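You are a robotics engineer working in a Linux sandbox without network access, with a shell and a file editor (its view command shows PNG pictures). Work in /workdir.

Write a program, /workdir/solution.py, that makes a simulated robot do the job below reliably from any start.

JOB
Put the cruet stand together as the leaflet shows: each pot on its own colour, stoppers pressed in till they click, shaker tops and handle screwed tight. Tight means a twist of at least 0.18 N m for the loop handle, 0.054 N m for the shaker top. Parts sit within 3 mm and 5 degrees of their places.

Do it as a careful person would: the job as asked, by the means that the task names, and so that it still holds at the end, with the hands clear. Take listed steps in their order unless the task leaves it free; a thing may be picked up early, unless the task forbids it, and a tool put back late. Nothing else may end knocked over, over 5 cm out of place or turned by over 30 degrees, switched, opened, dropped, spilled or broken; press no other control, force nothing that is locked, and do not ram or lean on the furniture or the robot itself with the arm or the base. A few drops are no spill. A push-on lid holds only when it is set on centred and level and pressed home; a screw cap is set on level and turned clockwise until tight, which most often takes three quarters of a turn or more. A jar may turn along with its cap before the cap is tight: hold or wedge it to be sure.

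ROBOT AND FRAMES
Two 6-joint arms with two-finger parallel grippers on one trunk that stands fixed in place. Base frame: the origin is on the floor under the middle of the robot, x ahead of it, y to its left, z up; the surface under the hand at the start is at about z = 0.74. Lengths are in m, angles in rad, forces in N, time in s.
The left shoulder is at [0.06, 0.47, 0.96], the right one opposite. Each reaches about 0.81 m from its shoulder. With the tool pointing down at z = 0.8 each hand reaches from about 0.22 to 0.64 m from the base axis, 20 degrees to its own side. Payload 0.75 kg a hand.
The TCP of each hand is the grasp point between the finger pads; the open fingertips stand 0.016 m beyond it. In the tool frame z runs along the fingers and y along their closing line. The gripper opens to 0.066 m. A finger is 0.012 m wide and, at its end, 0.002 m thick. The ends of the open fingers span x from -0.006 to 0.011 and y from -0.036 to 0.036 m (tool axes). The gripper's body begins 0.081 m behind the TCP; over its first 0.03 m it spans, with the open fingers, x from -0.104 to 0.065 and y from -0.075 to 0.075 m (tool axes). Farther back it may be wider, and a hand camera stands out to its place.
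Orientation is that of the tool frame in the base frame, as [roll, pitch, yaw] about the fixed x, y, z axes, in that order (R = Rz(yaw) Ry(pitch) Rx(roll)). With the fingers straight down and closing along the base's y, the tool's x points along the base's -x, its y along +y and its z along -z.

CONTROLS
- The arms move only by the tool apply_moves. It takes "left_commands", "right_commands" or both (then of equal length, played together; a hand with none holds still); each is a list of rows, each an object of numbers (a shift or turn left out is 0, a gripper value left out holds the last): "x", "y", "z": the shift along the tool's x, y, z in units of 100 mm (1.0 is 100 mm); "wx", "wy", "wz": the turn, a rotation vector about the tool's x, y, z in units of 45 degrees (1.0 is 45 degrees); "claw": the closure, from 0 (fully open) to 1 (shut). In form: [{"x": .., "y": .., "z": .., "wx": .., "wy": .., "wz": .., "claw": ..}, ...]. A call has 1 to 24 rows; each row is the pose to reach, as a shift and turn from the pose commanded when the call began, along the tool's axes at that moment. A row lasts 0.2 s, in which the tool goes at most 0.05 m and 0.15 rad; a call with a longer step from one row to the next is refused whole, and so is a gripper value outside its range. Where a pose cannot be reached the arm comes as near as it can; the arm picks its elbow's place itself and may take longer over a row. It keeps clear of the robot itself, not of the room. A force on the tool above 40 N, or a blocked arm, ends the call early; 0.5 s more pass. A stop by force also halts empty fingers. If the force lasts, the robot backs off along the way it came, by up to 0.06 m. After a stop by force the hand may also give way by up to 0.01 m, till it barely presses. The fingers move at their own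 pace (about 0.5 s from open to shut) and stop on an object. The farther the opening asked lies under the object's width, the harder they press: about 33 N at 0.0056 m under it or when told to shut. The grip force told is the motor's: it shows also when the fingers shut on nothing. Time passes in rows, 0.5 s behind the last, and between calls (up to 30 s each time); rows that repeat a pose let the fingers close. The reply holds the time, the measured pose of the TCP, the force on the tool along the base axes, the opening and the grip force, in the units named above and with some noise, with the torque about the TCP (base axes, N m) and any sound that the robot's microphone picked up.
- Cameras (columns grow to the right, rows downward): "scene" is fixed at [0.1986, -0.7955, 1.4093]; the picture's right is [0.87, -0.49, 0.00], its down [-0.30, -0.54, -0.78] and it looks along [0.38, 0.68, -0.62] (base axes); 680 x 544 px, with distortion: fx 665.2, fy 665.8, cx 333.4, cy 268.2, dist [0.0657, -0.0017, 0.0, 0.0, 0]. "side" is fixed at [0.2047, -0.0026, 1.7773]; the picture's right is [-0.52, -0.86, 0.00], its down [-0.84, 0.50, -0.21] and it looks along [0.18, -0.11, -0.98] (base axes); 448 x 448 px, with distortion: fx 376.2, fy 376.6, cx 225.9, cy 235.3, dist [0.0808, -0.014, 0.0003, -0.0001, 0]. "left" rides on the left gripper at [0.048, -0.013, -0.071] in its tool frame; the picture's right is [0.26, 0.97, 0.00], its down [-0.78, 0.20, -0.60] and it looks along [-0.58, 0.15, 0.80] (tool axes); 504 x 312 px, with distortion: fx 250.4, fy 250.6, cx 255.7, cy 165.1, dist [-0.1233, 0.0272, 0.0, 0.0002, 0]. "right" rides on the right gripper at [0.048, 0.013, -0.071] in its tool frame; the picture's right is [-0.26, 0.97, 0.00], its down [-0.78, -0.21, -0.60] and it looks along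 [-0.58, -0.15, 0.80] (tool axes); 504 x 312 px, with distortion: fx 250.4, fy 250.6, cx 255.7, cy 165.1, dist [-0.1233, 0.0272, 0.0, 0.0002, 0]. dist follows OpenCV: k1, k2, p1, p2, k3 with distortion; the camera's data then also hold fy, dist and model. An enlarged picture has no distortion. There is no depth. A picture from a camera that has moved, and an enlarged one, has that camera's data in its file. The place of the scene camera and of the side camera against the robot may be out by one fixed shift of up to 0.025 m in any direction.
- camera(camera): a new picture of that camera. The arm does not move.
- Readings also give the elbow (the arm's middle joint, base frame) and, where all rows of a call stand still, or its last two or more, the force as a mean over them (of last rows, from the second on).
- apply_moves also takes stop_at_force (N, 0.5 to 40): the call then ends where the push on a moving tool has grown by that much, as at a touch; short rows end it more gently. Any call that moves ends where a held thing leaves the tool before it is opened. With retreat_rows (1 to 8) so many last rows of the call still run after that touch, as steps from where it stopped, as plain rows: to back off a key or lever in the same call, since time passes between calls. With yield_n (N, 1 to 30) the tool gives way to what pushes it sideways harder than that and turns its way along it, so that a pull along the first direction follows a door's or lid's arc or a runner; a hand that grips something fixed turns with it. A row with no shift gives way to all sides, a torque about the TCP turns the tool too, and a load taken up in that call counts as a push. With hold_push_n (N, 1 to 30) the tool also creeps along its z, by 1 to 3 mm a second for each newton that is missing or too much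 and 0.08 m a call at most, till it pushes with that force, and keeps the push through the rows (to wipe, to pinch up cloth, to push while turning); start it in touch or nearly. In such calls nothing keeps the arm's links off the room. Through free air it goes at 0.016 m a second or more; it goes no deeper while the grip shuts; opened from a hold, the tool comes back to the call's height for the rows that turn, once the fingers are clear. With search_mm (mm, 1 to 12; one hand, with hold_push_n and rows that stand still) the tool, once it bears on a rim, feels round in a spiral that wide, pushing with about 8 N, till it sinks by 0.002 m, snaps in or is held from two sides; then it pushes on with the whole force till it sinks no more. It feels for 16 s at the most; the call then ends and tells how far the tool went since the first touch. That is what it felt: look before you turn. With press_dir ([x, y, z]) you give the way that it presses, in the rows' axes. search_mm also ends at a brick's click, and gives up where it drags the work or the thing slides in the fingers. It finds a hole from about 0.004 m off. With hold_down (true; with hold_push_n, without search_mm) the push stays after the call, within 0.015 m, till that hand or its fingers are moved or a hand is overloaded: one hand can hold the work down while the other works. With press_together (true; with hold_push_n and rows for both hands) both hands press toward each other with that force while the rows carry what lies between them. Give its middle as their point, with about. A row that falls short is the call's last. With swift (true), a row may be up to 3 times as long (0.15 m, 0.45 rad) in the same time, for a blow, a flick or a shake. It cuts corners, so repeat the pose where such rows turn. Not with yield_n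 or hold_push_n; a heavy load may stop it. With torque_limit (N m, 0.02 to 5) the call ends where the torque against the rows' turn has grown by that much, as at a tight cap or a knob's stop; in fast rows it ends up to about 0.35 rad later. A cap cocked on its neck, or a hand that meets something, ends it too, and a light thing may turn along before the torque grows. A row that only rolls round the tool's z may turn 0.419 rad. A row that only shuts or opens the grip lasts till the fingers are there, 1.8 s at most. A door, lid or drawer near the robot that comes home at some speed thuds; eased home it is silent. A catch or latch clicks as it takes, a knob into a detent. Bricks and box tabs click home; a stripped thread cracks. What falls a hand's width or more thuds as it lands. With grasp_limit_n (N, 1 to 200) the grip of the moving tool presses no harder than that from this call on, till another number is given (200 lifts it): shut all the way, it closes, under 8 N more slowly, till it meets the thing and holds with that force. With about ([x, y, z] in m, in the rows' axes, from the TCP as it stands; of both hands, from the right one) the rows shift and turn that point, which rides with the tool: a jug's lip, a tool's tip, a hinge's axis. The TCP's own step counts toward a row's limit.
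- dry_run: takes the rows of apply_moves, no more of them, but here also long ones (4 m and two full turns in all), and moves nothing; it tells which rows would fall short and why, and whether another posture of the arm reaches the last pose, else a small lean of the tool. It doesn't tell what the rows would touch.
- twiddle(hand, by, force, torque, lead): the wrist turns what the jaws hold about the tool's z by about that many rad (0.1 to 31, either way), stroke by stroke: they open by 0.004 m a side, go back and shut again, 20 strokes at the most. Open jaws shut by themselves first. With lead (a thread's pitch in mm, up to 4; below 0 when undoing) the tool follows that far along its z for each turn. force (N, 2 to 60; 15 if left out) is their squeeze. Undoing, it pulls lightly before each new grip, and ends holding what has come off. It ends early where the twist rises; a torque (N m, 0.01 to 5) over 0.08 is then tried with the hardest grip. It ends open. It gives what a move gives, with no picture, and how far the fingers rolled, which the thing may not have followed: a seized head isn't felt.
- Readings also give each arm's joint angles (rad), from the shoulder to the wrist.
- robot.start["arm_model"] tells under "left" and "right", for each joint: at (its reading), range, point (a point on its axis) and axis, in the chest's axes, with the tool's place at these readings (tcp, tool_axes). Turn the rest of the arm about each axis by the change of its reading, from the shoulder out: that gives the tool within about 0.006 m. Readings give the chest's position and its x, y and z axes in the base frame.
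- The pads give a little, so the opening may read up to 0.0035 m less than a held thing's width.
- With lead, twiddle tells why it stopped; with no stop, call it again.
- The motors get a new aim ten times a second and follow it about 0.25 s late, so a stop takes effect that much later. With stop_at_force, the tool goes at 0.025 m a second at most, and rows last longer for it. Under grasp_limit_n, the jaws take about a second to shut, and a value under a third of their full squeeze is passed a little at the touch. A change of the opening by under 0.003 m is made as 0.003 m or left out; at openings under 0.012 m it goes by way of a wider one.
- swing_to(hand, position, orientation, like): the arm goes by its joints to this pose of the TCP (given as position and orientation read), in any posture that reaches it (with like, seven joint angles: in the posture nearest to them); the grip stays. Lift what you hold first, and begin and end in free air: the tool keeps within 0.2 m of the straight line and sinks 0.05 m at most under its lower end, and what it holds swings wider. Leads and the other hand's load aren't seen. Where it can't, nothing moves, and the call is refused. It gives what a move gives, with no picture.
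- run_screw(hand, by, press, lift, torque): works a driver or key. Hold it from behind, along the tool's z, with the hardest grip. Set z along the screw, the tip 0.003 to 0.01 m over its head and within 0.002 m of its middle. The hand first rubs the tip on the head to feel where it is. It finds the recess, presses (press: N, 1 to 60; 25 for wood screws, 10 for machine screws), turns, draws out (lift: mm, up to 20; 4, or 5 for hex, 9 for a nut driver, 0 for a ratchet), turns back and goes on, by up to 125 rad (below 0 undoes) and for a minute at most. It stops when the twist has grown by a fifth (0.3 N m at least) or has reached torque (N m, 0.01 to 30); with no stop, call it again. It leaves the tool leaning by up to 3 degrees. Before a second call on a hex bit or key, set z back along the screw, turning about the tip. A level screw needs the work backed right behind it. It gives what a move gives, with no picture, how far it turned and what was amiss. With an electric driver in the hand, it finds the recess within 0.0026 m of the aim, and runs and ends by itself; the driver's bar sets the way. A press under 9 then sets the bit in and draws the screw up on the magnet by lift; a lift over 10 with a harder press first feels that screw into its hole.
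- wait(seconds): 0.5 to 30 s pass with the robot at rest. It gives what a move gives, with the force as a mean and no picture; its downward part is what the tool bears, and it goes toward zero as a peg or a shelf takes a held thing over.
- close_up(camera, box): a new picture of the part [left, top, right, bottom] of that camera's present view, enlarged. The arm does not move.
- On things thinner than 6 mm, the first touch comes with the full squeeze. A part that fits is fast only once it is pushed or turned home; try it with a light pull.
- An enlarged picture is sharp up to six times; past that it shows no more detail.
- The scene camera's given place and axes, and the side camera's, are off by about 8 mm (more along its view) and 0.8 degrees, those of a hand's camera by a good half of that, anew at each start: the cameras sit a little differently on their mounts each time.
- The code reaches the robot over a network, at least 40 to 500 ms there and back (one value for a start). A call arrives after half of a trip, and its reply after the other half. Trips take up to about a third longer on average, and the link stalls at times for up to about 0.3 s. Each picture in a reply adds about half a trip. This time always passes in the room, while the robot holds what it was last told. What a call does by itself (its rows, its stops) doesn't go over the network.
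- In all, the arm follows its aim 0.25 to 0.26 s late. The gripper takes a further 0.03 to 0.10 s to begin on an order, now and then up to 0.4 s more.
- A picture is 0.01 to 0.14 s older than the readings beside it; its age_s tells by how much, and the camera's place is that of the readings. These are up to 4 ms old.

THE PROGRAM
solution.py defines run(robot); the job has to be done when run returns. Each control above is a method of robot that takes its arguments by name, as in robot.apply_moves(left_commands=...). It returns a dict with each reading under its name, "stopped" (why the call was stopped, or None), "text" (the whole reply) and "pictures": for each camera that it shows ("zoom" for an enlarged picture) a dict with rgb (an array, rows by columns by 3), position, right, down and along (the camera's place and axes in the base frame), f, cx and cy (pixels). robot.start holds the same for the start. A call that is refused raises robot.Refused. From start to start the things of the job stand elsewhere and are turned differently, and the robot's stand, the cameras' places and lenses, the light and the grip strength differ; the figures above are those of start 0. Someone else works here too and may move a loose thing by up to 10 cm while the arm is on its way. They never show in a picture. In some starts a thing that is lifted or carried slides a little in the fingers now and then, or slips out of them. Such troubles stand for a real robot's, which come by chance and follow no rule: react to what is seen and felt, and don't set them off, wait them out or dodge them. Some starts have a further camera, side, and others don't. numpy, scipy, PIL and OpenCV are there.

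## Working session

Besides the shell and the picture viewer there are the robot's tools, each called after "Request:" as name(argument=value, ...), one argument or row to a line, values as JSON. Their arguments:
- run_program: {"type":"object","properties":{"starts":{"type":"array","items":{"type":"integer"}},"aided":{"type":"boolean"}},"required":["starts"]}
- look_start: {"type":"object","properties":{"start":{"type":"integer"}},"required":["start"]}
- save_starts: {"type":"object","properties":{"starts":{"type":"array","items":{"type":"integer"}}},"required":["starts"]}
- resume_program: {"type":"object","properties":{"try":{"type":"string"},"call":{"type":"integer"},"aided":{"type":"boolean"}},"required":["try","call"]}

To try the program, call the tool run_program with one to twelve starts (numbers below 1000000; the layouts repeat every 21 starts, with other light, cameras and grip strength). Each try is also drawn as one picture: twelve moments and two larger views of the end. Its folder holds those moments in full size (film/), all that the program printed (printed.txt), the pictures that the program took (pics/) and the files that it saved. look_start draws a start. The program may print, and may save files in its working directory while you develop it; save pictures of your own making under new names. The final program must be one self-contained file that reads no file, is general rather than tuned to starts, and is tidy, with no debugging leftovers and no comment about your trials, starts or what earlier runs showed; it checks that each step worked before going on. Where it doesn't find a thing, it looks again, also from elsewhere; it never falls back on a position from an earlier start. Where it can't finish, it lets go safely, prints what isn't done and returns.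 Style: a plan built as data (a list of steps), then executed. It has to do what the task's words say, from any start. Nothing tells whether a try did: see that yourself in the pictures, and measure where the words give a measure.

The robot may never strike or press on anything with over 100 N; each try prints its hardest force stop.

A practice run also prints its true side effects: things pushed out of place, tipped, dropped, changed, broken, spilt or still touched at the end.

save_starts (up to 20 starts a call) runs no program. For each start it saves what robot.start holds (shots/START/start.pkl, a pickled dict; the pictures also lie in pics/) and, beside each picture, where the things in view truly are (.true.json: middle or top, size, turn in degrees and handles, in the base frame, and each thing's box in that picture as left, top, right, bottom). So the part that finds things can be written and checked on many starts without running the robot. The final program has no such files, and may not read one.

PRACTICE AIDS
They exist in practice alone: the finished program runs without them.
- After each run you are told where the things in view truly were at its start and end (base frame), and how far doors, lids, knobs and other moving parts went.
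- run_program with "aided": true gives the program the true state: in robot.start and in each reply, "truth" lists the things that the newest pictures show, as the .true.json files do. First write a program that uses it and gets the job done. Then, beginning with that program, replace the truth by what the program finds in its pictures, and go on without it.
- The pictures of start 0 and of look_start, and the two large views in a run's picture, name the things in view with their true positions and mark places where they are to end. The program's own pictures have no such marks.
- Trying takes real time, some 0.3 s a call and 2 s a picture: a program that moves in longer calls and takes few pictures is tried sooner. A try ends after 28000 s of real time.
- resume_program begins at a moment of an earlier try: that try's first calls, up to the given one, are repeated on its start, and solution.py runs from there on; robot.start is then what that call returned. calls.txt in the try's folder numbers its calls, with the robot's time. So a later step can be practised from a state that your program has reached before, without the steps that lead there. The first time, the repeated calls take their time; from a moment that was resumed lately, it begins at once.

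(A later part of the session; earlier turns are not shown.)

Request:
run_program(
  starts=[47,51,83,55,50,69],
)

```text
start 47: the program ran to its end; ended at 1803 s after 1316 calls; force stops 0; side effects: none; picture: runs/028_start47/film.png
truly, at the start (base frame, m): cruet base middle [0.494, 0.034, 0.777], turned -91.0 degrees; spacer collar middle [0.306, 0.084, 0.755], turned 179.0 degrees; ring gallery middle [0.587, 0.26, 0.75], turned -102.0 degrees; oil cruet middle [0.641, -0.108, 0.794], turned 158.0 degrees; vinegar cruet middle [0.564, -0.142, 0.794], turned -78.0 degrees; sauce cruet middle [0.647, -0.191, 0.794], turned 19.0 degrees; salt shaker middle [0.642, 0.084, 0.77], turned -63.0 degrees; mustard crock middle [0.509, -0.244, 0.766], turned 58.0 degrees; mustard liner middle [0.467, -0.158, 0.765], turned -109.0 degrees; mustard lid middle [0.407, -0.27, 0.753], turned -159.0 degrees; pepper shaker middle [0.408, -0.202, 0.77], turned 170.0 degrees; loop handle middle [0.351, 0.04, 0.748], turned -56.0 degrees; oil stopper middle [0.451, 0.313, 0.75], turned -91.0 degrees; vinegar stopper middle [0.432, 0.248, 0.75], turned -94.0 degrees; sauce stopper middle [0.311, -0.201, 0.75], turned 123.0 degrees; shaker top middle [0.318, -0.284, 0.75], turned 54.0 degrees
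truly, at the end (base frame, m): cruet base middle [0.41, -0.081, 0.777], turned -93.0 degrees; spacer collar middle [0.409, -0.08, 0.767], turned 68.0 degrees; ring gallery middle [0.412, -0.081, 0.792], turned -94.0 degrees; oil cruet middle [0.441, -0.034, 0.806], turned 139.0 degrees; vinegar cruet middle [0.466, -0.084, 0.806], turned -63.0 degrees; sauce cruet middle [0.435, -0.131, 0.806], turned 8.0 degrees; salt shaker middle [0.385, -0.03, 0.782], turned -150.0 degrees; mustard crock middle [0.354, -0.078, 0.778], turned 129.0 degrees; mustard liner middle [0.354, -0.078, 0.787], turned -153.0 degrees; mustard lid middle [0.354, -0.078, 0.819], turned -133.0 degrees; pepper shaker middle [0.378, -0.127, 0.782], turned 104.0 degrees; loop handle middle [0.41, -0.081, 0.874], turned 64.0 degrees; oil stopper middle [0.441, -0.034, 0.867], turned 159.0 degrees; vinegar stopper middle [0.466, -0.084, 0.867], turned 162.0 degrees; sauce stopper middle [0.435, -0.131, 0.867], turned 176.0 degrees; shaker top middle [0.378, -0.127, 0.814], turned -60.0 degrees
DONE calls 1316 clock 1803 real 2472 cpu 132 rss 561
[982 1379] TROUBLE Lost('the crock is not where it was expected')

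start 51: the program ran to its end; ended at 2206 s after 1484 calls; force stops 0; side effects: none; picture: runs/028_start51/film.png
truly, at the start (base frame, m): cruet base middle [0.624, 0.101, 0.777], turned 1.0 degrees; spacer collar middle [0.503, -0.175, 0.755], turned -135.0 degrees; ring gallery middle [0.598, 0.305, 0.75], turned 81.0 degrees; oil cruet middle [0.489, 0.117, 0.794], turned -53.0 degrees; vinegar cruet middle [0.381, -0.215, 0.794], turned 152.0 degrees; sauce cruet middle [0.398, -0.123, 0.794], turned -15.0 degrees; salt shaker middle [0.559, -0.137, 0.77], turned -137.0 degrees; mustard crock middle [0.533, -0.072, 0.766], turned 74.0 degrees; mustard liner middle [0.611, -0.059, 0.765], turned -154.0 degrees; mustard lid middle [0.408, -0.029, 0.753], turned -36.0 degrees; pepper shaker middle [0.679, -0.071, 0.77], turned -109.0 degrees; loop handle middle [0.391, 0.161, 0.755], turned 22.0 degrees; oil stopper middle [0.469, 0.024, 0.75], turned -149.0 degrees; vinegar stopper middle [0.382, 0.079, 0.75], turned 133.0 degrees; sauce stopper middle [0.391, 0.416, 0.75], turned -93.0 degrees; shaker top middle [0.33, 0.2, 0.75], turned -143.0 degrees
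truly, at the end (base frame, m): cruet base middle [0.426, -0.115, 0.777], turned 72.0 degrees; spacer collar middle [0.426, -0.115, 0.767], turned 92.0 degrees; ring gallery middle [0.424, -0.115, 0.792], turned 72.0 degrees; oil cruet middle [0.384, -0.153, 0.806], turned 146.0 degrees; vinegar cruet middle [0.373, -0.099, 0.806], turned 145.0 degrees; sauce cruet middle [0.414, -0.06, 0.806], turned -3.0 degrees; salt shaker middle [0.438, -0.17, 0.782], turned -76.0 degrees; mustard crock middle [0.479, -0.132, 0.778], turned 28.0 degrees; mustard liner middle [0.479, -0.131, 0.787], turned -121.0 degrees; mustard lid middle [0.479, -0.131, 0.819], turned 7.0 degrees; pepper shaker middle [0.467, -0.078, 0.782], turned -81.0 degrees; loop handle middle [0.426, -0.115, 0.874], turned 0.0 degrees; oil stopper middle [0.384, -0.153, 0.867], turned -174.0 degrees; vinegar stopper middle [0.373, -0.099, 0.867], turned 85.0 degrees; sauce stopper middle [0.414, -0.06, 0.867], turned 104.0 degrees; shaker top middle [0.467, -0.078, 0.814], turned -57.0 degrees
DONE calls 1484 clock 2206 real 2752 cpu 144 rss 572

start 83: the program ran to its end; ended at 2519 s after 2157 calls; force stops 0; side effects: none; picture: runs/028_start83/film.png
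truly, at the start (base frame, m): cruet base middle [0.49, 0.03, 0.777], turned -90.0 degrees; spacer collar middle [0.325, -0.052, 0.755], turned -154.0 degrees; ring gallery middle [0.555, 0.231, 0.75], turned -168.0 degrees; oil cruet middle [0.279, 0.021, 0.794], turned 106.0 degrees; vinegar cruet middle [0.672, -0.002, 0.794], turned 108.0 degrees; sauce cruet middle [0.296, -0.171, 0.794], turned -50.0 degrees; salt shaker middle [0.646, 0.089, 0.77], turned -73.0 degrees; mustard crock middle [0.511, -0.188, 0.766], turned 27.0 degrees; mustard liner middle [0.417, -0.209, 0.765], turned -73.0 degrees; mustard lid middle [0.389, -0.106, 0.753], turned 22.0 degrees; pepper shaker middle [0.608, -0.121, 0.77], turned 5.0 degrees; loop handle middle [0.414, 0.189, 0.751], turned -2.0 degrees; oil stopper middle [0.363, 0.106, 0.75], turned -109.0 degrees; vinegar stopper middle [0.281, -0.048, 0.75], turned -177.0 degrees; sauce stopper middle [0.288, 0.229, 0.75], turned 127.0 degrees; shaker top middle [0.348, 0.025, 0.75], turned -4.0 degrees
truly, at the end (base frame, m): cruet base middle [0.428, -0.083, 0.777], turned -84.0 degrees; spacer collar middle [0.428, -0.083, 0.767], turned -97.0 degrees; ring gallery middle [0.43, -0.082, 0.792], turned -85.0 degrees; oil cruet middle [0.451, -0.032, 0.806], turned 70.0 degrees; vinegar cruet middle [0.483, -0.077, 0.806], turned 162.0 degrees; sauce cruet middle [0.461, -0.128, 0.806], turned -57.0 degrees; salt shaker middle [0.396, -0.038, 0.782], turned -119.0 degrees; mustard crock middle [0.373, -0.088, 0.778], turned 119.0 degrees; mustard liner middle [0.405, -0.207, 0.765], turned -102.0 degrees; mustard lid middle [0.298, -0.111, 0.753], turned -108.0 degrees; pepper shaker middle [0.406, -0.134, 0.782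], turned -128.0 degrees; loop handle middle [0.414, 0.189, 0.751], turned -2.0 degrees; oil stopper middle [0.451, -0.032, 0.867], turned 138.0 degrees; vinegar stopper middle [0.483, -0.077, 0.867], turned -122.0 degrees; sauce stopper middle [0.461, -0.128, 0.867], turned -101.0 degrees; shaker top middle [0.396, -0.038, 0.814], turned 160.0 degrees
LEFT ('fit', 'liner') because the crock is not where it was expected calls 2157 clock 2519 real 3323 cpu 195 rss 538
[486 670] TROUBLE Lost('the sauce stopper is not where it was expected')
[916 1200] TROUBLE Lost('the crock is not where it was expected')
[942 1241] TROUBLE Lost('the crock is not where it was expected')
[992 1303] TROUBLE Trouble('the right arm was held up on its way')
[1149 1455] TROUBLE Lost('the crock is not where it was expected')
[1345 1664] TROUBLE Lost('the crock is not where it was expected')
[1550 1884] TROUBLE Lost('the crock is not where it was expected')
[1743 2079] TROUBLE Lost('the crock is not where it was expected')
[1941 2294] TROUBLE Lost('the crock is not where it was expected')
[2141 2500] TROUBLE Lost('the crock is not where it was expected')

start 55: the program ran to its end; ended at 1764 s after 1213 calls; force stops 0; side effects: none; picture: runs/028_start55/film.png
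truly, at the start (base frame, m): cruet base middle [0.5, 0.055, 0.777], turned -85.0 degrees; spacer collar middle [0.303, 0.219, 0.755], turned -168.0 degrees; ring gallery middle [0.639, 0.248, 0.75], turned -175.0 degrees; oil cruet middle [0.491, -0.12, 0.794], turned 83.0 degrees; vinegar cruet middle [0.658, -0.054, 0.794], turned 3.0 degrees; sauce cruet middle [0.639, 0.112, 0.794], turned -1.0 degrees; salt shaker middle [0.346, 0.078, 0.77], turned -85.0 degrees; mustard crock middle [0.716, -0.183, 0.766], turned -122.0 degrees; mustard liner middle [0.314, -0.142, 0.765], turned -164.0 degrees; mustard lid middle [0.415, -0.237, 0.753], turned 26.0 degrees; pepper shaker middle [0.573, -0.072, 0.77], turned 89.0 degrees; loop handle middle [0.489, 0.283, 0.748], turned -17.0 degrees; oil stopper middle [0.309, 0.324, 0.75], turned -139.0 degrees; vinegar stopper middle [0.351, -0.07, 0.75], turned -152.0 degrees; sauce stopper middle [0.422, 0.189, 0.75], turned 149.0 degrees; shaker top middle [0.347, 0.154, 0.75], turned 152.0 degrees
truly, at the end (base frame, m): cruet base middle [0.396, 0.066, 0.777], turned -57.0 degrees; spacer collar middle [0.396, 0.067, 0.767], turned -54.0 degrees; ring gallery middle [0.397, 0.068, 0.792], turned -57.0 degrees; oil cruet middle [0.393, 0.123, 0.806], turned -175.0 degrees; vinegar cruet middle [0.443, 0.098, 0.806], turned 38.0 degrees; sauce cruet middle [0.446, 0.042, 0.806], turned 6.0 degrees; salt shaker middle [0.346, 0.092, 0.782], turned -73.0 degrees; mustard crock middle [0.349, 0.036, 0.778], turned -89.0 degrees; mustard liner middle [0.35, 0.036, 0.787], turned 118.0 degrees; mustard lid middle [0.35, 0.036, 0.819], turned -43.0 degrees; pepper shaker middle [0.398, 0.01, 0.782], turned 9.0 degrees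; loop handle middle [0.396, 0.066, 0.874], turned 70.0 degrees; oil stopper middle [0.393, 0.123, 0.867], turned -142.0 degrees; vinegar stopper middle [0.443, 0.098, 0.867], turned -72.0 degrees; sauce stopper middle [0.446, 0.042, 0.867], turned 33.0 degrees; shaker top middle [0.346, 0.092, 0.814], turned -108.0 degrees
DONE calls 1213 clock 1764 real 2411 cpu 135 rss 568

start 50: the program ran to its end; ended at 1608 s after 1226 calls; force stops 0; side effects: none; picture: runs/028_start50/film.png
truly, at the start (base frame, m): cruet base middle [0.586, 0.0, 0.777], turned -21.0 degrees; spacer collar middle [0.397, -0.167, 0.755], turned -126.0 degrees; ring gallery middle [0.559, 0.221, 0.75], turned 1.0 degrees; oil cruet middle [0.354, -0.033, 0.794], turned -146.0 degrees; vinegar cruet middle [0.719, -0.308, 0.794], turned -65.0 degrees; sauce cruet middle [0.638, -0.158, 0.794], turned 10.0 degrees; salt shaker middle [0.474, -0.181, 0.77], turned 119.0 degrees; mustard crock middle [0.403, -0.229, 0.766], turned -36.0 degrees; mustard liner middle [0.329, -0.131, 0.765], turned 17.0 degrees; mustard lid middle [0.545, -0.314, 0.753], turned 125.0 degrees; pepper shaker middle [0.574, -0.197, 0.77], turned -26.0 degrees; loop handle middle [0.302, 0.111, 0.747], turned 138.0 degrees; oil stopper middle [0.396, 0.323, 0.75], turned 90.0 degrees; vinegar stopper middle [0.432, 0.321, 0.75], turned 153.0 degrees; sauce stopper middle [0.382, 0.064, 0.753], turned -125.0 degrees; shaker top middle [0.318, 0.192, 0.75], turned -53.0 degrees
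truly, at the end (base frame, m): cruet base middle [0.458, -0.112, 0.777], turned -34.0 degrees; spacer collar middle [0.458, -0.112, 0.767], turned 93.0 degrees; ring gallery middle [0.459, -0.11, 0.792], turned -34.0 degrees; oil cruet middle [0.433, -0.061, 0.806], turned -86.0 degrees; vinegar cruet middle [0.489, -0.065, 0.806], turned -17.0 degrees; sauce cruet middle [0.514, -0.115, 0.806], turned 43.0 degrees; salt shaker middle [0.402, -0.108, 0.782], turned 129.0 degrees; mustard crock middle [0.427, -0.157, 0.778], turned -80.0 degrees; mustard liner middle [0.428, -0.156, 0.787], turned -6.0 degrees; mustard lid middle [0.427, -0.156, 0.819], turned 149.0 degrees; pepper shaker middle [0.483, -0.162, 0.782], turned -79.0 degrees; loop handle middle [0.458, -0.111, 0.874], turned 51.0 degrees; oil stopper middle [0.433, -0.061, 0.867], turned 116.0 degrees; vinegar stopper middle [0.489, -0.065, 0.867], turned 92.0 degrees; sauce stopper middle [0.514, -0.115, 0.867], turned -102.0 degrees; shaker top middle [0.483, -0.162, 0.814], turned -113.0 degrees
DONE calls 1226 clock 1608 real 2184 cpu 142 rss 574
[331 488] TROUBLE Lost('the oil cruet is not where it was expected')

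start 69: the program ran to its end; ended at 1658 s after 1156 calls; force stops 0; side effects: none; picture: runs/028_start69/film.png
truly, at the start (base frame, m): cruet base middle [0.54, 0.08, 0.777], turned -90.0 degrees; spacer collar middle [0.658, 0.047, 0.755], turned 9.0 degrees; ring gallery middle [0.637, 0.269, 0.75], turned 93.0 degrees; oil cruet middle [0.611, -0.158, 0.794], turned -176.0 degrees; vinegar cruet middle [0.609, -0.227, 0.794], turned 124.0 degrees; sauce cruet middle [0.603, -0.072, 0.794], turned -95.0 degrees; salt shaker middle [0.311, 0.002, 0.77], turned 71.0 degrees; mustard crock middle [0.43, -0.079, 0.766], turned -131.0 degrees; mustard liner middle [0.516, -0.051, 0.765], turned 43.0 degrees; mustard lid middle [0.497, -0.233, 0.753], turned 95.0 degrees; pepper shaker middle [0.52, -0.161, 0.77], turned 17.0 degrees; loop handle middle [0.44, 0.314, 0.756], turned 107.0 degrees; oil stopper middle [0.333, 0.194, 0.75], turned 130.0 degrees; vinegar stopper middle [0.412, 0.029, 0.75], turned -160.0 degrees; sauce stopper middle [0.319, 0.068, 0.75], turned -147.0 degrees; shaker top middle [0.303, 0.133, 0.75], turned -40.0 degrees
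truly, at the end (base frame, m): cruet base middle [0.436, 0.106, 0.777], turned -94.0 degrees; spacer collar middle [0.436, 0.107, 0.767], turned 3.0 degrees; ring gallery middle [0.438, 0.106, 0.792], turned -94.0 degrees; oil cruet middle [0.467, 0.153, 0.806], turned -94.0 degrees; vinegar cruet middle [0.492, 0.102, 0.806], turned -180.0 degrees; sauce cruet middle [0.46, 0.056, 0.806], turned -75.0 degrees; salt shaker middle [0.411, 0.156, 0.782], turned 92.0 degrees; mustard crock middle [0.381, 0.11, 0.778], turned -103.0 degrees; mustard liner middle [0.381, 0.11, 0.787], turned 68.0 degrees; mustard lid middle [0.381, 0.11, 0.819], turned -150.0 degrees; pepper shaker middle [0.406, 0.059, 0.782], turned -51.0 degrees; loop handle middle [0.436, 0.106, 0.874], turned 86.0 degrees; oil stopper middle [0.467, 0.153, 0.867], turned -110.0 degrees; vinegar stopper middle [0.492, 0.102, 0.867], turned 168.0 degrees; sauce stopper middle [0.46, 0.056, 0.867], turned 168.0 degrees; shaker top middle [0.406, 0.059, 0.814], turned -50.0 degrees
DONE calls 1156 clock 1658 real 2272 cpu 109 rss 566
[554 829] TROUBLE Trouble('the right arm was held up on its way')
```

```bash
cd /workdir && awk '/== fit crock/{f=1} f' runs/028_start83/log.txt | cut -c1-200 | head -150
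```

```text
[904 1180] == fit crock
[904 1180] plan crock direct 1.3 pick 0.1 put 0.4
[909 1193] measure crock sup 0.80 share 1.00  [-1.34 -0.31  0.2 ] [-0.18 -0.05  0.17]
[911 1194] review
[914 1197] take crock right miss [-0.8   0.58  1.2 ] gap 34.8 of 52 at [ 2.15 -0.25  7.43] tilt 0 q [32. 47. 69.  0. 65. 42.] [-0.9 -0.5  4.3]
[916 1200]     STOPPED right stopped in row 5 (right hand): the held thing left the tool; the commanded pose is now the measured one [ 0.2 -0.2 -2.9]
[916 1200] TROUBLE Lost('the crock is not where it was expected')
[920 1204] search 0 missing ['crock'] doubtful []
[931 1219]   found crock 0.57 [ 497.83 -239.09  758.  ] 94
[931 1219] search 1 missing [] doubtful []
[931 1219] plan crock direct inf pick 0.1 put 0.5
[931 1219]   staged 10.4 [0.3  0.12 0.76]
[935 1234] measure crock sup 0.84 share 1.00  [ 0.32 -0.18 -0.39] [ 0.92 -3.55  0.63]
[937 1236] review liner 0.51/0.4
[940 1239] take crock right miss [-0.14 -0.08  0.48] gap 34.8 of 52 at [ 1.78  0.16 10.46] tilt 80 q [ 28.  35.  99.   1.  32. -50.] [-2.9 -1.7  1.2]
[942 1241]     STOPPED right stopped in row 5 (right hand): the held thing left the tool; the commanded pose is now the measured one [ 0.6 -0.9 -2.3]
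[942 1241] TROUBLE Lost('the crock is not where it was expected')
[946 1245] search 0 missing ['crock'] doubtful []
[956 1255]   found crock 0.48 [ 572.   -255.54  758.28] 91
[956 1255] search 1 missing [] doubtful []
[956 1255] plan crock direct 3.3 pick 0.2 put 0.5
[960 1264]     far 0.72 after 0.71
[960 1264] measure crock sup 0.71 share 1.00  [ 0.66 -1.35  0.94] [-0.36 -1.01 -0.12]
[962 1266] review
[967 1271] take crock right miss [-1.04  0.21  0.24] gap 34.6 of 48 at [ 1.89 -1.29  8.31] tilt 60 q [ 36.  53.  68. -34.  63. 105.] [-3.8 -1.6  2.1]
[972 1282] in_hand crock sup 0.60 share 0.83 [1.27 0.79 1.11] [ 0.69 -3.73 -0.42]
[972 1282]     slid sup 0.60 share 0.83 [1.27 0.79 1.11] [ 0.69 -3.73 -0.42]
[972 1282]     bias right [-0.51  1.04]
[972 1282] peephole [0. 0. 0.] 0.61 from 0.61
[974 1284]     far 0.69 after 0.65
[974 1284] measure gallery sup 0.65 share 0.23  [ 0.49 -0.34  0.2 ] [-0.01 -0.05  0.97]
[979 1289] probe [0. 0. 0.] from [ 0.22 -0.88  1.24]
[980 1290]   at [ 0.88 -0.95 -7.54] [-1.2 -0.8  1.8]
[983 1294]   down [ 0.85 -0.77  2.38] [-2.4 -4.1  7.1]
[989 1298]     far 0.64 after 0.64
[989 1298] measure crock sup 0.64 share 0.81  [-0.15 -0.42  0.64] [-3.78  1.6  -0.28]
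[989 1298] sits crock [-0.38 -2.27  0.71] 4.1
[989 1298] == fit liner
[989 1298] plan liner direct 0.6 pick 0.0 put 0.4
[992 1303] TROUBLE Trouble('the right arm was held up on its way')
[996 1308] plan liner direct 0.7 pick 0.1 put 0.4
[1001 1318] measure liner sup 0.79 share 1.00  [-0.47  0.2   0.47] [-0.04 -0.2   0.07]
[1003 1319] review base 0.64/0.3
[1007 1324] take liner right miss [-0.18  0.39  1.55] gap 34.3 of 52 at [ 0.56 -0.8   7.15] tilt 0 q [ 37.  31.  98.   0.  51. -74.] [-0.2  0.8  4.1]
[1011 1329] in_hand liner sup 0.82 share 0.89 [ 1.08 -0.68  1.14] [ 0.26 -1.45  0.11]
[1011 1329]     bias right [-0.51  1.12]
[1011 1329] peephole [20.  0.  0.] 0.72 from 0.70
[1014 1332]     far 0.59 after 0.59
[1014 1332] measure crock sup 0.59 share 0.87  [-0.41  0.45  0.28] [ 0.58  0.33 -0.  ]
[1018 1336] probe [0. 0. 0.] from [0.14 0.58 5.59]
[1020 1338]   at [4.18 7.17 2.21] [ 0.7  0.4 12.9]
[1025 1342] probe [2.2 0.  0. ] from [1.63 0.39 3.3 ]
[1026 1343]   at [6.1  4.48 1.99] [-0.4 -1.  12.8]
[1030 1347] probe [-1.1   1.91  0.  ] from [-1.7   2.11  4.35]
[1031 1348]   at [0.42 4.6  2.6 ] [-0.1  0.1 12.2]
[1035 1351] probe [-1.1  -1.91  0.  ] from [-1.57 -1.85  5.13]
[1036 1352]   at [-0.04 -0.16  2.88] [-0.3 -1.1  8.8]
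[1041 1356] in_hand liner sup 0.55 share 0.89 [-2.3  -2.2  -0.74] [-4.63 -1.4   0.23]
[1041 1356]     slid sup 0.83 share 0.91 [-4.5  -4.66  0.46] [-7.73 -2.88 -0.19]
[1041 1356]     bias right [-0.5   1.04]
[1044 1359] in_hand liner sup 0.82 share 0.90 [ 0.01 -0.02  0.06] [ 0.04 -0.   -0.13]
[1044 1359]     bias right [-0.49  1.11]
[1044 1359] peephole [0. 0. 0.] 0.73 from 0.73
[1046 1360]     far 0.47 after 0.47
[1046 1360] measure crock sup 0.47 share 0.61  [-0.24 -0.61  0.11] [-1.61 -1.04  0.01]
[1051 1365] probe [0. 0. 0.] from [ 0.96 -0.21  3.55]
[1052 1367]   at [4.04 4.76 1.57] [ 0.4 -0.9 14.7]
[1056 1370] probe [1.1  1.91 0.  ] from [0.67 2.21 4.83]
[1058 1372]   at [3.23 7.11 1.6 ] [-1.  -1.8 11.6]
[1062 1375] probe [-2.2  0.   0. ] from [-2.76 -0.56  3.27]
[1063 1377]   at [1.19 4.6  1.52] [-0.9 -1.3 13.5]
[1068 1381] probe [ 1.1  -1.91  0.  ] from [ 0.77 -2.71  4.61]
[1069 1382]   at [3.66 0.17 2.24] [-0.9  0.8 11. ]
[1074 1386] in_hand liner sup 0.82 share 0.89 [-2.25 -4.74  0.44] [-6.2  -2.2  -0.26]
[1074 1386]     bias right [-0.49  1.03]
[1077 1390] in_hand liner sup 0.84 share 0.88 [-0.03  0.02 -0.  ] [-0.01 -0.03 -0.4 ]
[1077 1390]     bias right [-0.49  1.04]
[1077 1390] peephole [0. 0. 0.] 0.80 from 0.80
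[1079 1392]     far 0.46 after 0.46
[1079 1392] measure crock sup 0.46 share 0.62  [ 1.4   1.58 -0.21] [ 0.78  0.13 -0.  ]
[1084 1396] probe [0. 0. 0.] from [ 0.05 -0.62  2.58]
[1086 1398]     push 3 [ 0.46 -0.52  8.16] [1.4 0.9 5.8]
[1086 1398]   at [ 0.55 -0.89  0.15] [1.4 0.9 5.8]
[1094 1405] probe [3.5 0.  0. ] from [ 3.4  -0.63  0.28]
[1096 1407]     push 3 [ 0.29 -0.38  8.2 ] [-0.5  1.6  5.5]
[1096 1407]   at [ 3.71 -0.94  0.18] [-0.5  1.6  5.5]
[1100 1411] probe [-1.75  3.03  0.  ] from [-1.76  3.65  4.64]
[1103 1413]     push 3 [-0.74 -0.66  8.06] [-0.7 -0.7  5.6]
[1103 1413]   at [-2.5   2.84  0.07] [-0.7 -0.7  5.6]
[1107 1417] probe [-1.75 -3.03  0.  ] from [-1.81 -3.5   4.88]
[1110 1420]     push 3 [0.2  0.27 7.82] [1.4 0.5 6.5]
[1110 1420]   at [-1.7  -2.98 -0.18] [1.4 0.5 6.5]
[1115 1424] in_hand liner sup 0.84 share 0.90 [ 0.21 -0.27  0.66] [ 0.44 -0.15 -0.29]
[1115 1424]     bias right [-0.48  1.08]
[1115 1424] peephole [0. 0. 0.] 0.80 from 0.80
[1117 1425]     far 0.55 after 0.55
[1117 1425] measure crock sup 0.55 share 0.69  [-1.06 -2.39 -0.89] [-0.34 -0.91  0.25]
[1122 1430] probe [0. 0. 0.] from [ 0.66 -0.61  1.09]
[1124 1432]     push 3 [ 0.84 -0.04  8.27] [1.7 2.3 6.4]
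[1124 1432]   at [ 1.67 -0.62  0.28] [1.7 2.3 6.4]
[1129 1436] probe [1.75 3.03 0.  ] from [1.92 3.29 2.8 ]
[1131 1439]     push 3 [0.   1.26 7.86] [2.3 2.1 7.9]
[1131 1439]   at [ 2.07  4.87 -0.13] [2.3 2.1 7.9]
[1138 1444] probe [-3.5  0.   0. ] from [-4.38  0.46  2.55]
[1140 1447]     push 3 [0.42 1.22 7.73] [0.6 1.4 8.3]
[1140 1447]   at [-3.73  1.93 -0.26] [0.6 1.4 8.3]
[1145 1451] probe [ 1.75 -3.03  0.  ] from [ 1.4  -3.75  1.84]
[1147 1454]     push 3 [0.3  0.1  7.26] [1.2 0.9 8.1]
[1147 1454]   at [ 1.84 -3.35 -0.73] [1.2 0.9 8.1]
[1149 1455] TROUBLE Lost('the crock is not where it was expected')
[1156 1465] in_hand liner sup 0.81 share 0.91 [0.3  0.43 0.95] [ 0.46 -0.27 -0.24]
[1156 1465]     bias right [-0.48  1.11]
[1164 1473] measure liner sup 0.82 share 1.00  [-1.56 -0.9   0.42] [-0.5  -0.07 -0.19]
[1174 1490] base 0.07 0.04 0.04 0.04 0.04 0.03 0.03 0.03
[1174 1490] find_base 0.5893414204685257 [ 0.43 -0.08  0.74] 4.868410512293979
[1181 1505] inspect crock 0.49  [ 0.58 -1.68 -0.37] [-0.22 -0.17  9.07]
[1181 1505] plan liner direct 0.7 pick 0.1 put 0.4
[1186 1518] measure liner sup 0.80 share 1.00  [-0.02  0.12  0.51] [-0.03 -0.17  0.1 ]
[1188 1519] review base 0.62/0.3
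[1194 1525] take liner right miss [-0.39  0.19  1.25] gap 34.3 of 52 at [ 0.91 -0.66  7.67] tilt 0 q [ 37.  31.  99.   1.  51. -74.] [-1.1 -0.2  4.1]
[1198 1530] in_hand liner sup 0.85 share 0.88 [ 0.99 -0.14  0.79] [ 0.33 -1.07 -0.22]
[1198 1530]     bias right [-0.48  1.11]
[1198 1530] peephole [20.  0.  0.] 0.72 from 0.70
[1201 1532]     far 0.48 after 0.48
[1201 1532] measure crock sup 0.48 share 0.77  [-0.38 -1.39  0.11] [-0.56 -0.22 -0.06]
[1206 1537] probe [0. 0. 0.] from [ 0.62 -0.47  5.08]
[1209 1540]     push 3 [2.15 1.23 8.04] [1.8 1.7 5.1]
[1209 1540]   at [3.07 1.02 0.04] [1.8 1.7 5.1]
[1214 1544] probe [2.2 0.  0. ] from [ 2.26 -0.82  2.91]
[1216 1547]     push 3 [ 0.82 -0.5   8.  ] [-1.  -1.6  6.2]
[1216 1547]   at [ 3.15 -1.27 -0.  ] [-1.  -1.6  6.2]
[1220 1550] probe [-1.1   1.91  0.  ] from [-1.31  2.13  5.86]
[1223 1553]     push 3 [0.62 1.45 7.78] [3.6 3.6 7.4]
[1223 1553]   at [-0.37  3.81 -0.22] [3.6 3.6 7.4]
[1232 1561] probe [-1.1  -1.91  0.  ] from [-1.24 -1.87 -0.03]
[1234 1563]     push 3 [0.52 0.99 8.14] [1.3 0.7 5.1]
[1234 1563]   at [-0.73 -0.53  0.14] [1.3 0.7 5.1]
[1239 1567] in_hand liner sup 0.85 share 0.89 [-0.78 -0.78  0.66] [-1.37  0.42  0.07]
[1239 1567]     bias right [-0.48  1.12]
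[1239 1567] peephole [20.  0.  0.] 0.72 from 0.66
[1242 1569]     far 0.47 after 0.47
[1242 1569] measure crock sup 0.47 share 0.69  [-0.12  0.11  0.2 ] [-0.98  0.12 -0.  ]
[1246 1573] probe [0. 0. 0.] from [ 0.27 -0.87  1.4 ]
[1248 1575]     push 3 [ 0.39 -0.1   8.19] [-0.2 -0.8  6.2]
[1248 1575]   at [ 0.64 -0.85  0.19] [-0.2 -0.8  6.2]
[1252 1579] probe [1.1  1.91 0.  ] from [1.3  2.65 5.1 ]
[1255 1582]     push 3 [-0.04  0.49  8.  ] [2.1 3.1 5.8]
[1255 1582]   at [1.28 3.19 0.01] [2.1 3.1 5.8]
[1259 1585] probe [-2.2  0.   0. ] from [-1.83 -0.37  4.97]
[1262 1588]     push 3 [ 0.03 -0.5   7.81] [0.7 0.7 6.7]
```

```bash
cd /workdir && cat dev/fits.py | head -40; OMP_NUM_THREADS=1 python3 dev/fits.py 028_start83 935 960 972 989 1014 1181
```

```text
"""fits.py run sel... : montage of logged fits; sel = name part, or call range a:b"""
from dv import *; from f_bench import KIT
KINDS={n:k for n,k,c in KIT}
def fits(run):
    L=rec.read(run); out=[]; pics={}; n=0
    for l in L:
        if l[0]=='note':
            if l[1]['tag']=='fit': out.append(l[1])
        elif l[0]!='start' and 'refused' not in l[2]:
            n+=1
            if l[2].get('pictures') and l[0] in('close_up','camera'): pics[n]=l[2]
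    n0=0
    if out and out[0]['pic'] not in pics:
        import glob; n0=int(open(glob.glob(f'/workdir/runs/{run}/log.txt')[0]).read().split('RESUME ')[1].split()[0])
    return [(f,pics[f['pic']-n0]) for f in out]
def view_of(n,pic):
    p=list(rec.unpack(pic)['pictures'].values())[0]; a=Arm.__new__(Arm); a.robot=a.load=None; a.biases=[]; a.side=n['side']; a.errors=n['errors']; a.reading=n['q']; a.gap=n['gap']; a.told_mount=n['told']
    return View(p,a,n['q'])
def select(F,sel):
    idx=[]
    for s in sel:
        if s[0].isdigit():
            a,b=(s.split(':')*2)[:2]; idx+=[i for i,(n,p) in enumerate(F) if int(a)<=n['pic']<=int(b)]
        else: idx+=[i for i,(n,p) in enumerate(F) if s in n['name']]
    return idx
if __name__=='__main__':
    ims=[];lab=[]; F=None
    for arg in sys.argv[1:]:
        if re:=__import__('re').match(r'\d{3}_',arg): run=arg; F=fits(run); continue
        for i in select(F,[arg]):
            n,pic=F[i]; v=view_of(n,pic); sh=SHAPES[KINDS[n['name']]]; sh=sh.polished() if n.get('shiny') else sh
            ims.append(draw(v,[(sh,n['pose'])],1,[(SHAPES[k],T) for k,T in n['others']])); lab.append('%s %d %s'%(run[9:],n['pic'],n['name']))
    ims=ims[:16]; mont(ims,2 if len(ims)<5 else 3 if len(ims)<10 else 4,'tmp/m.png',lab,scale=1 if len(ims)<10 else .78)
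```

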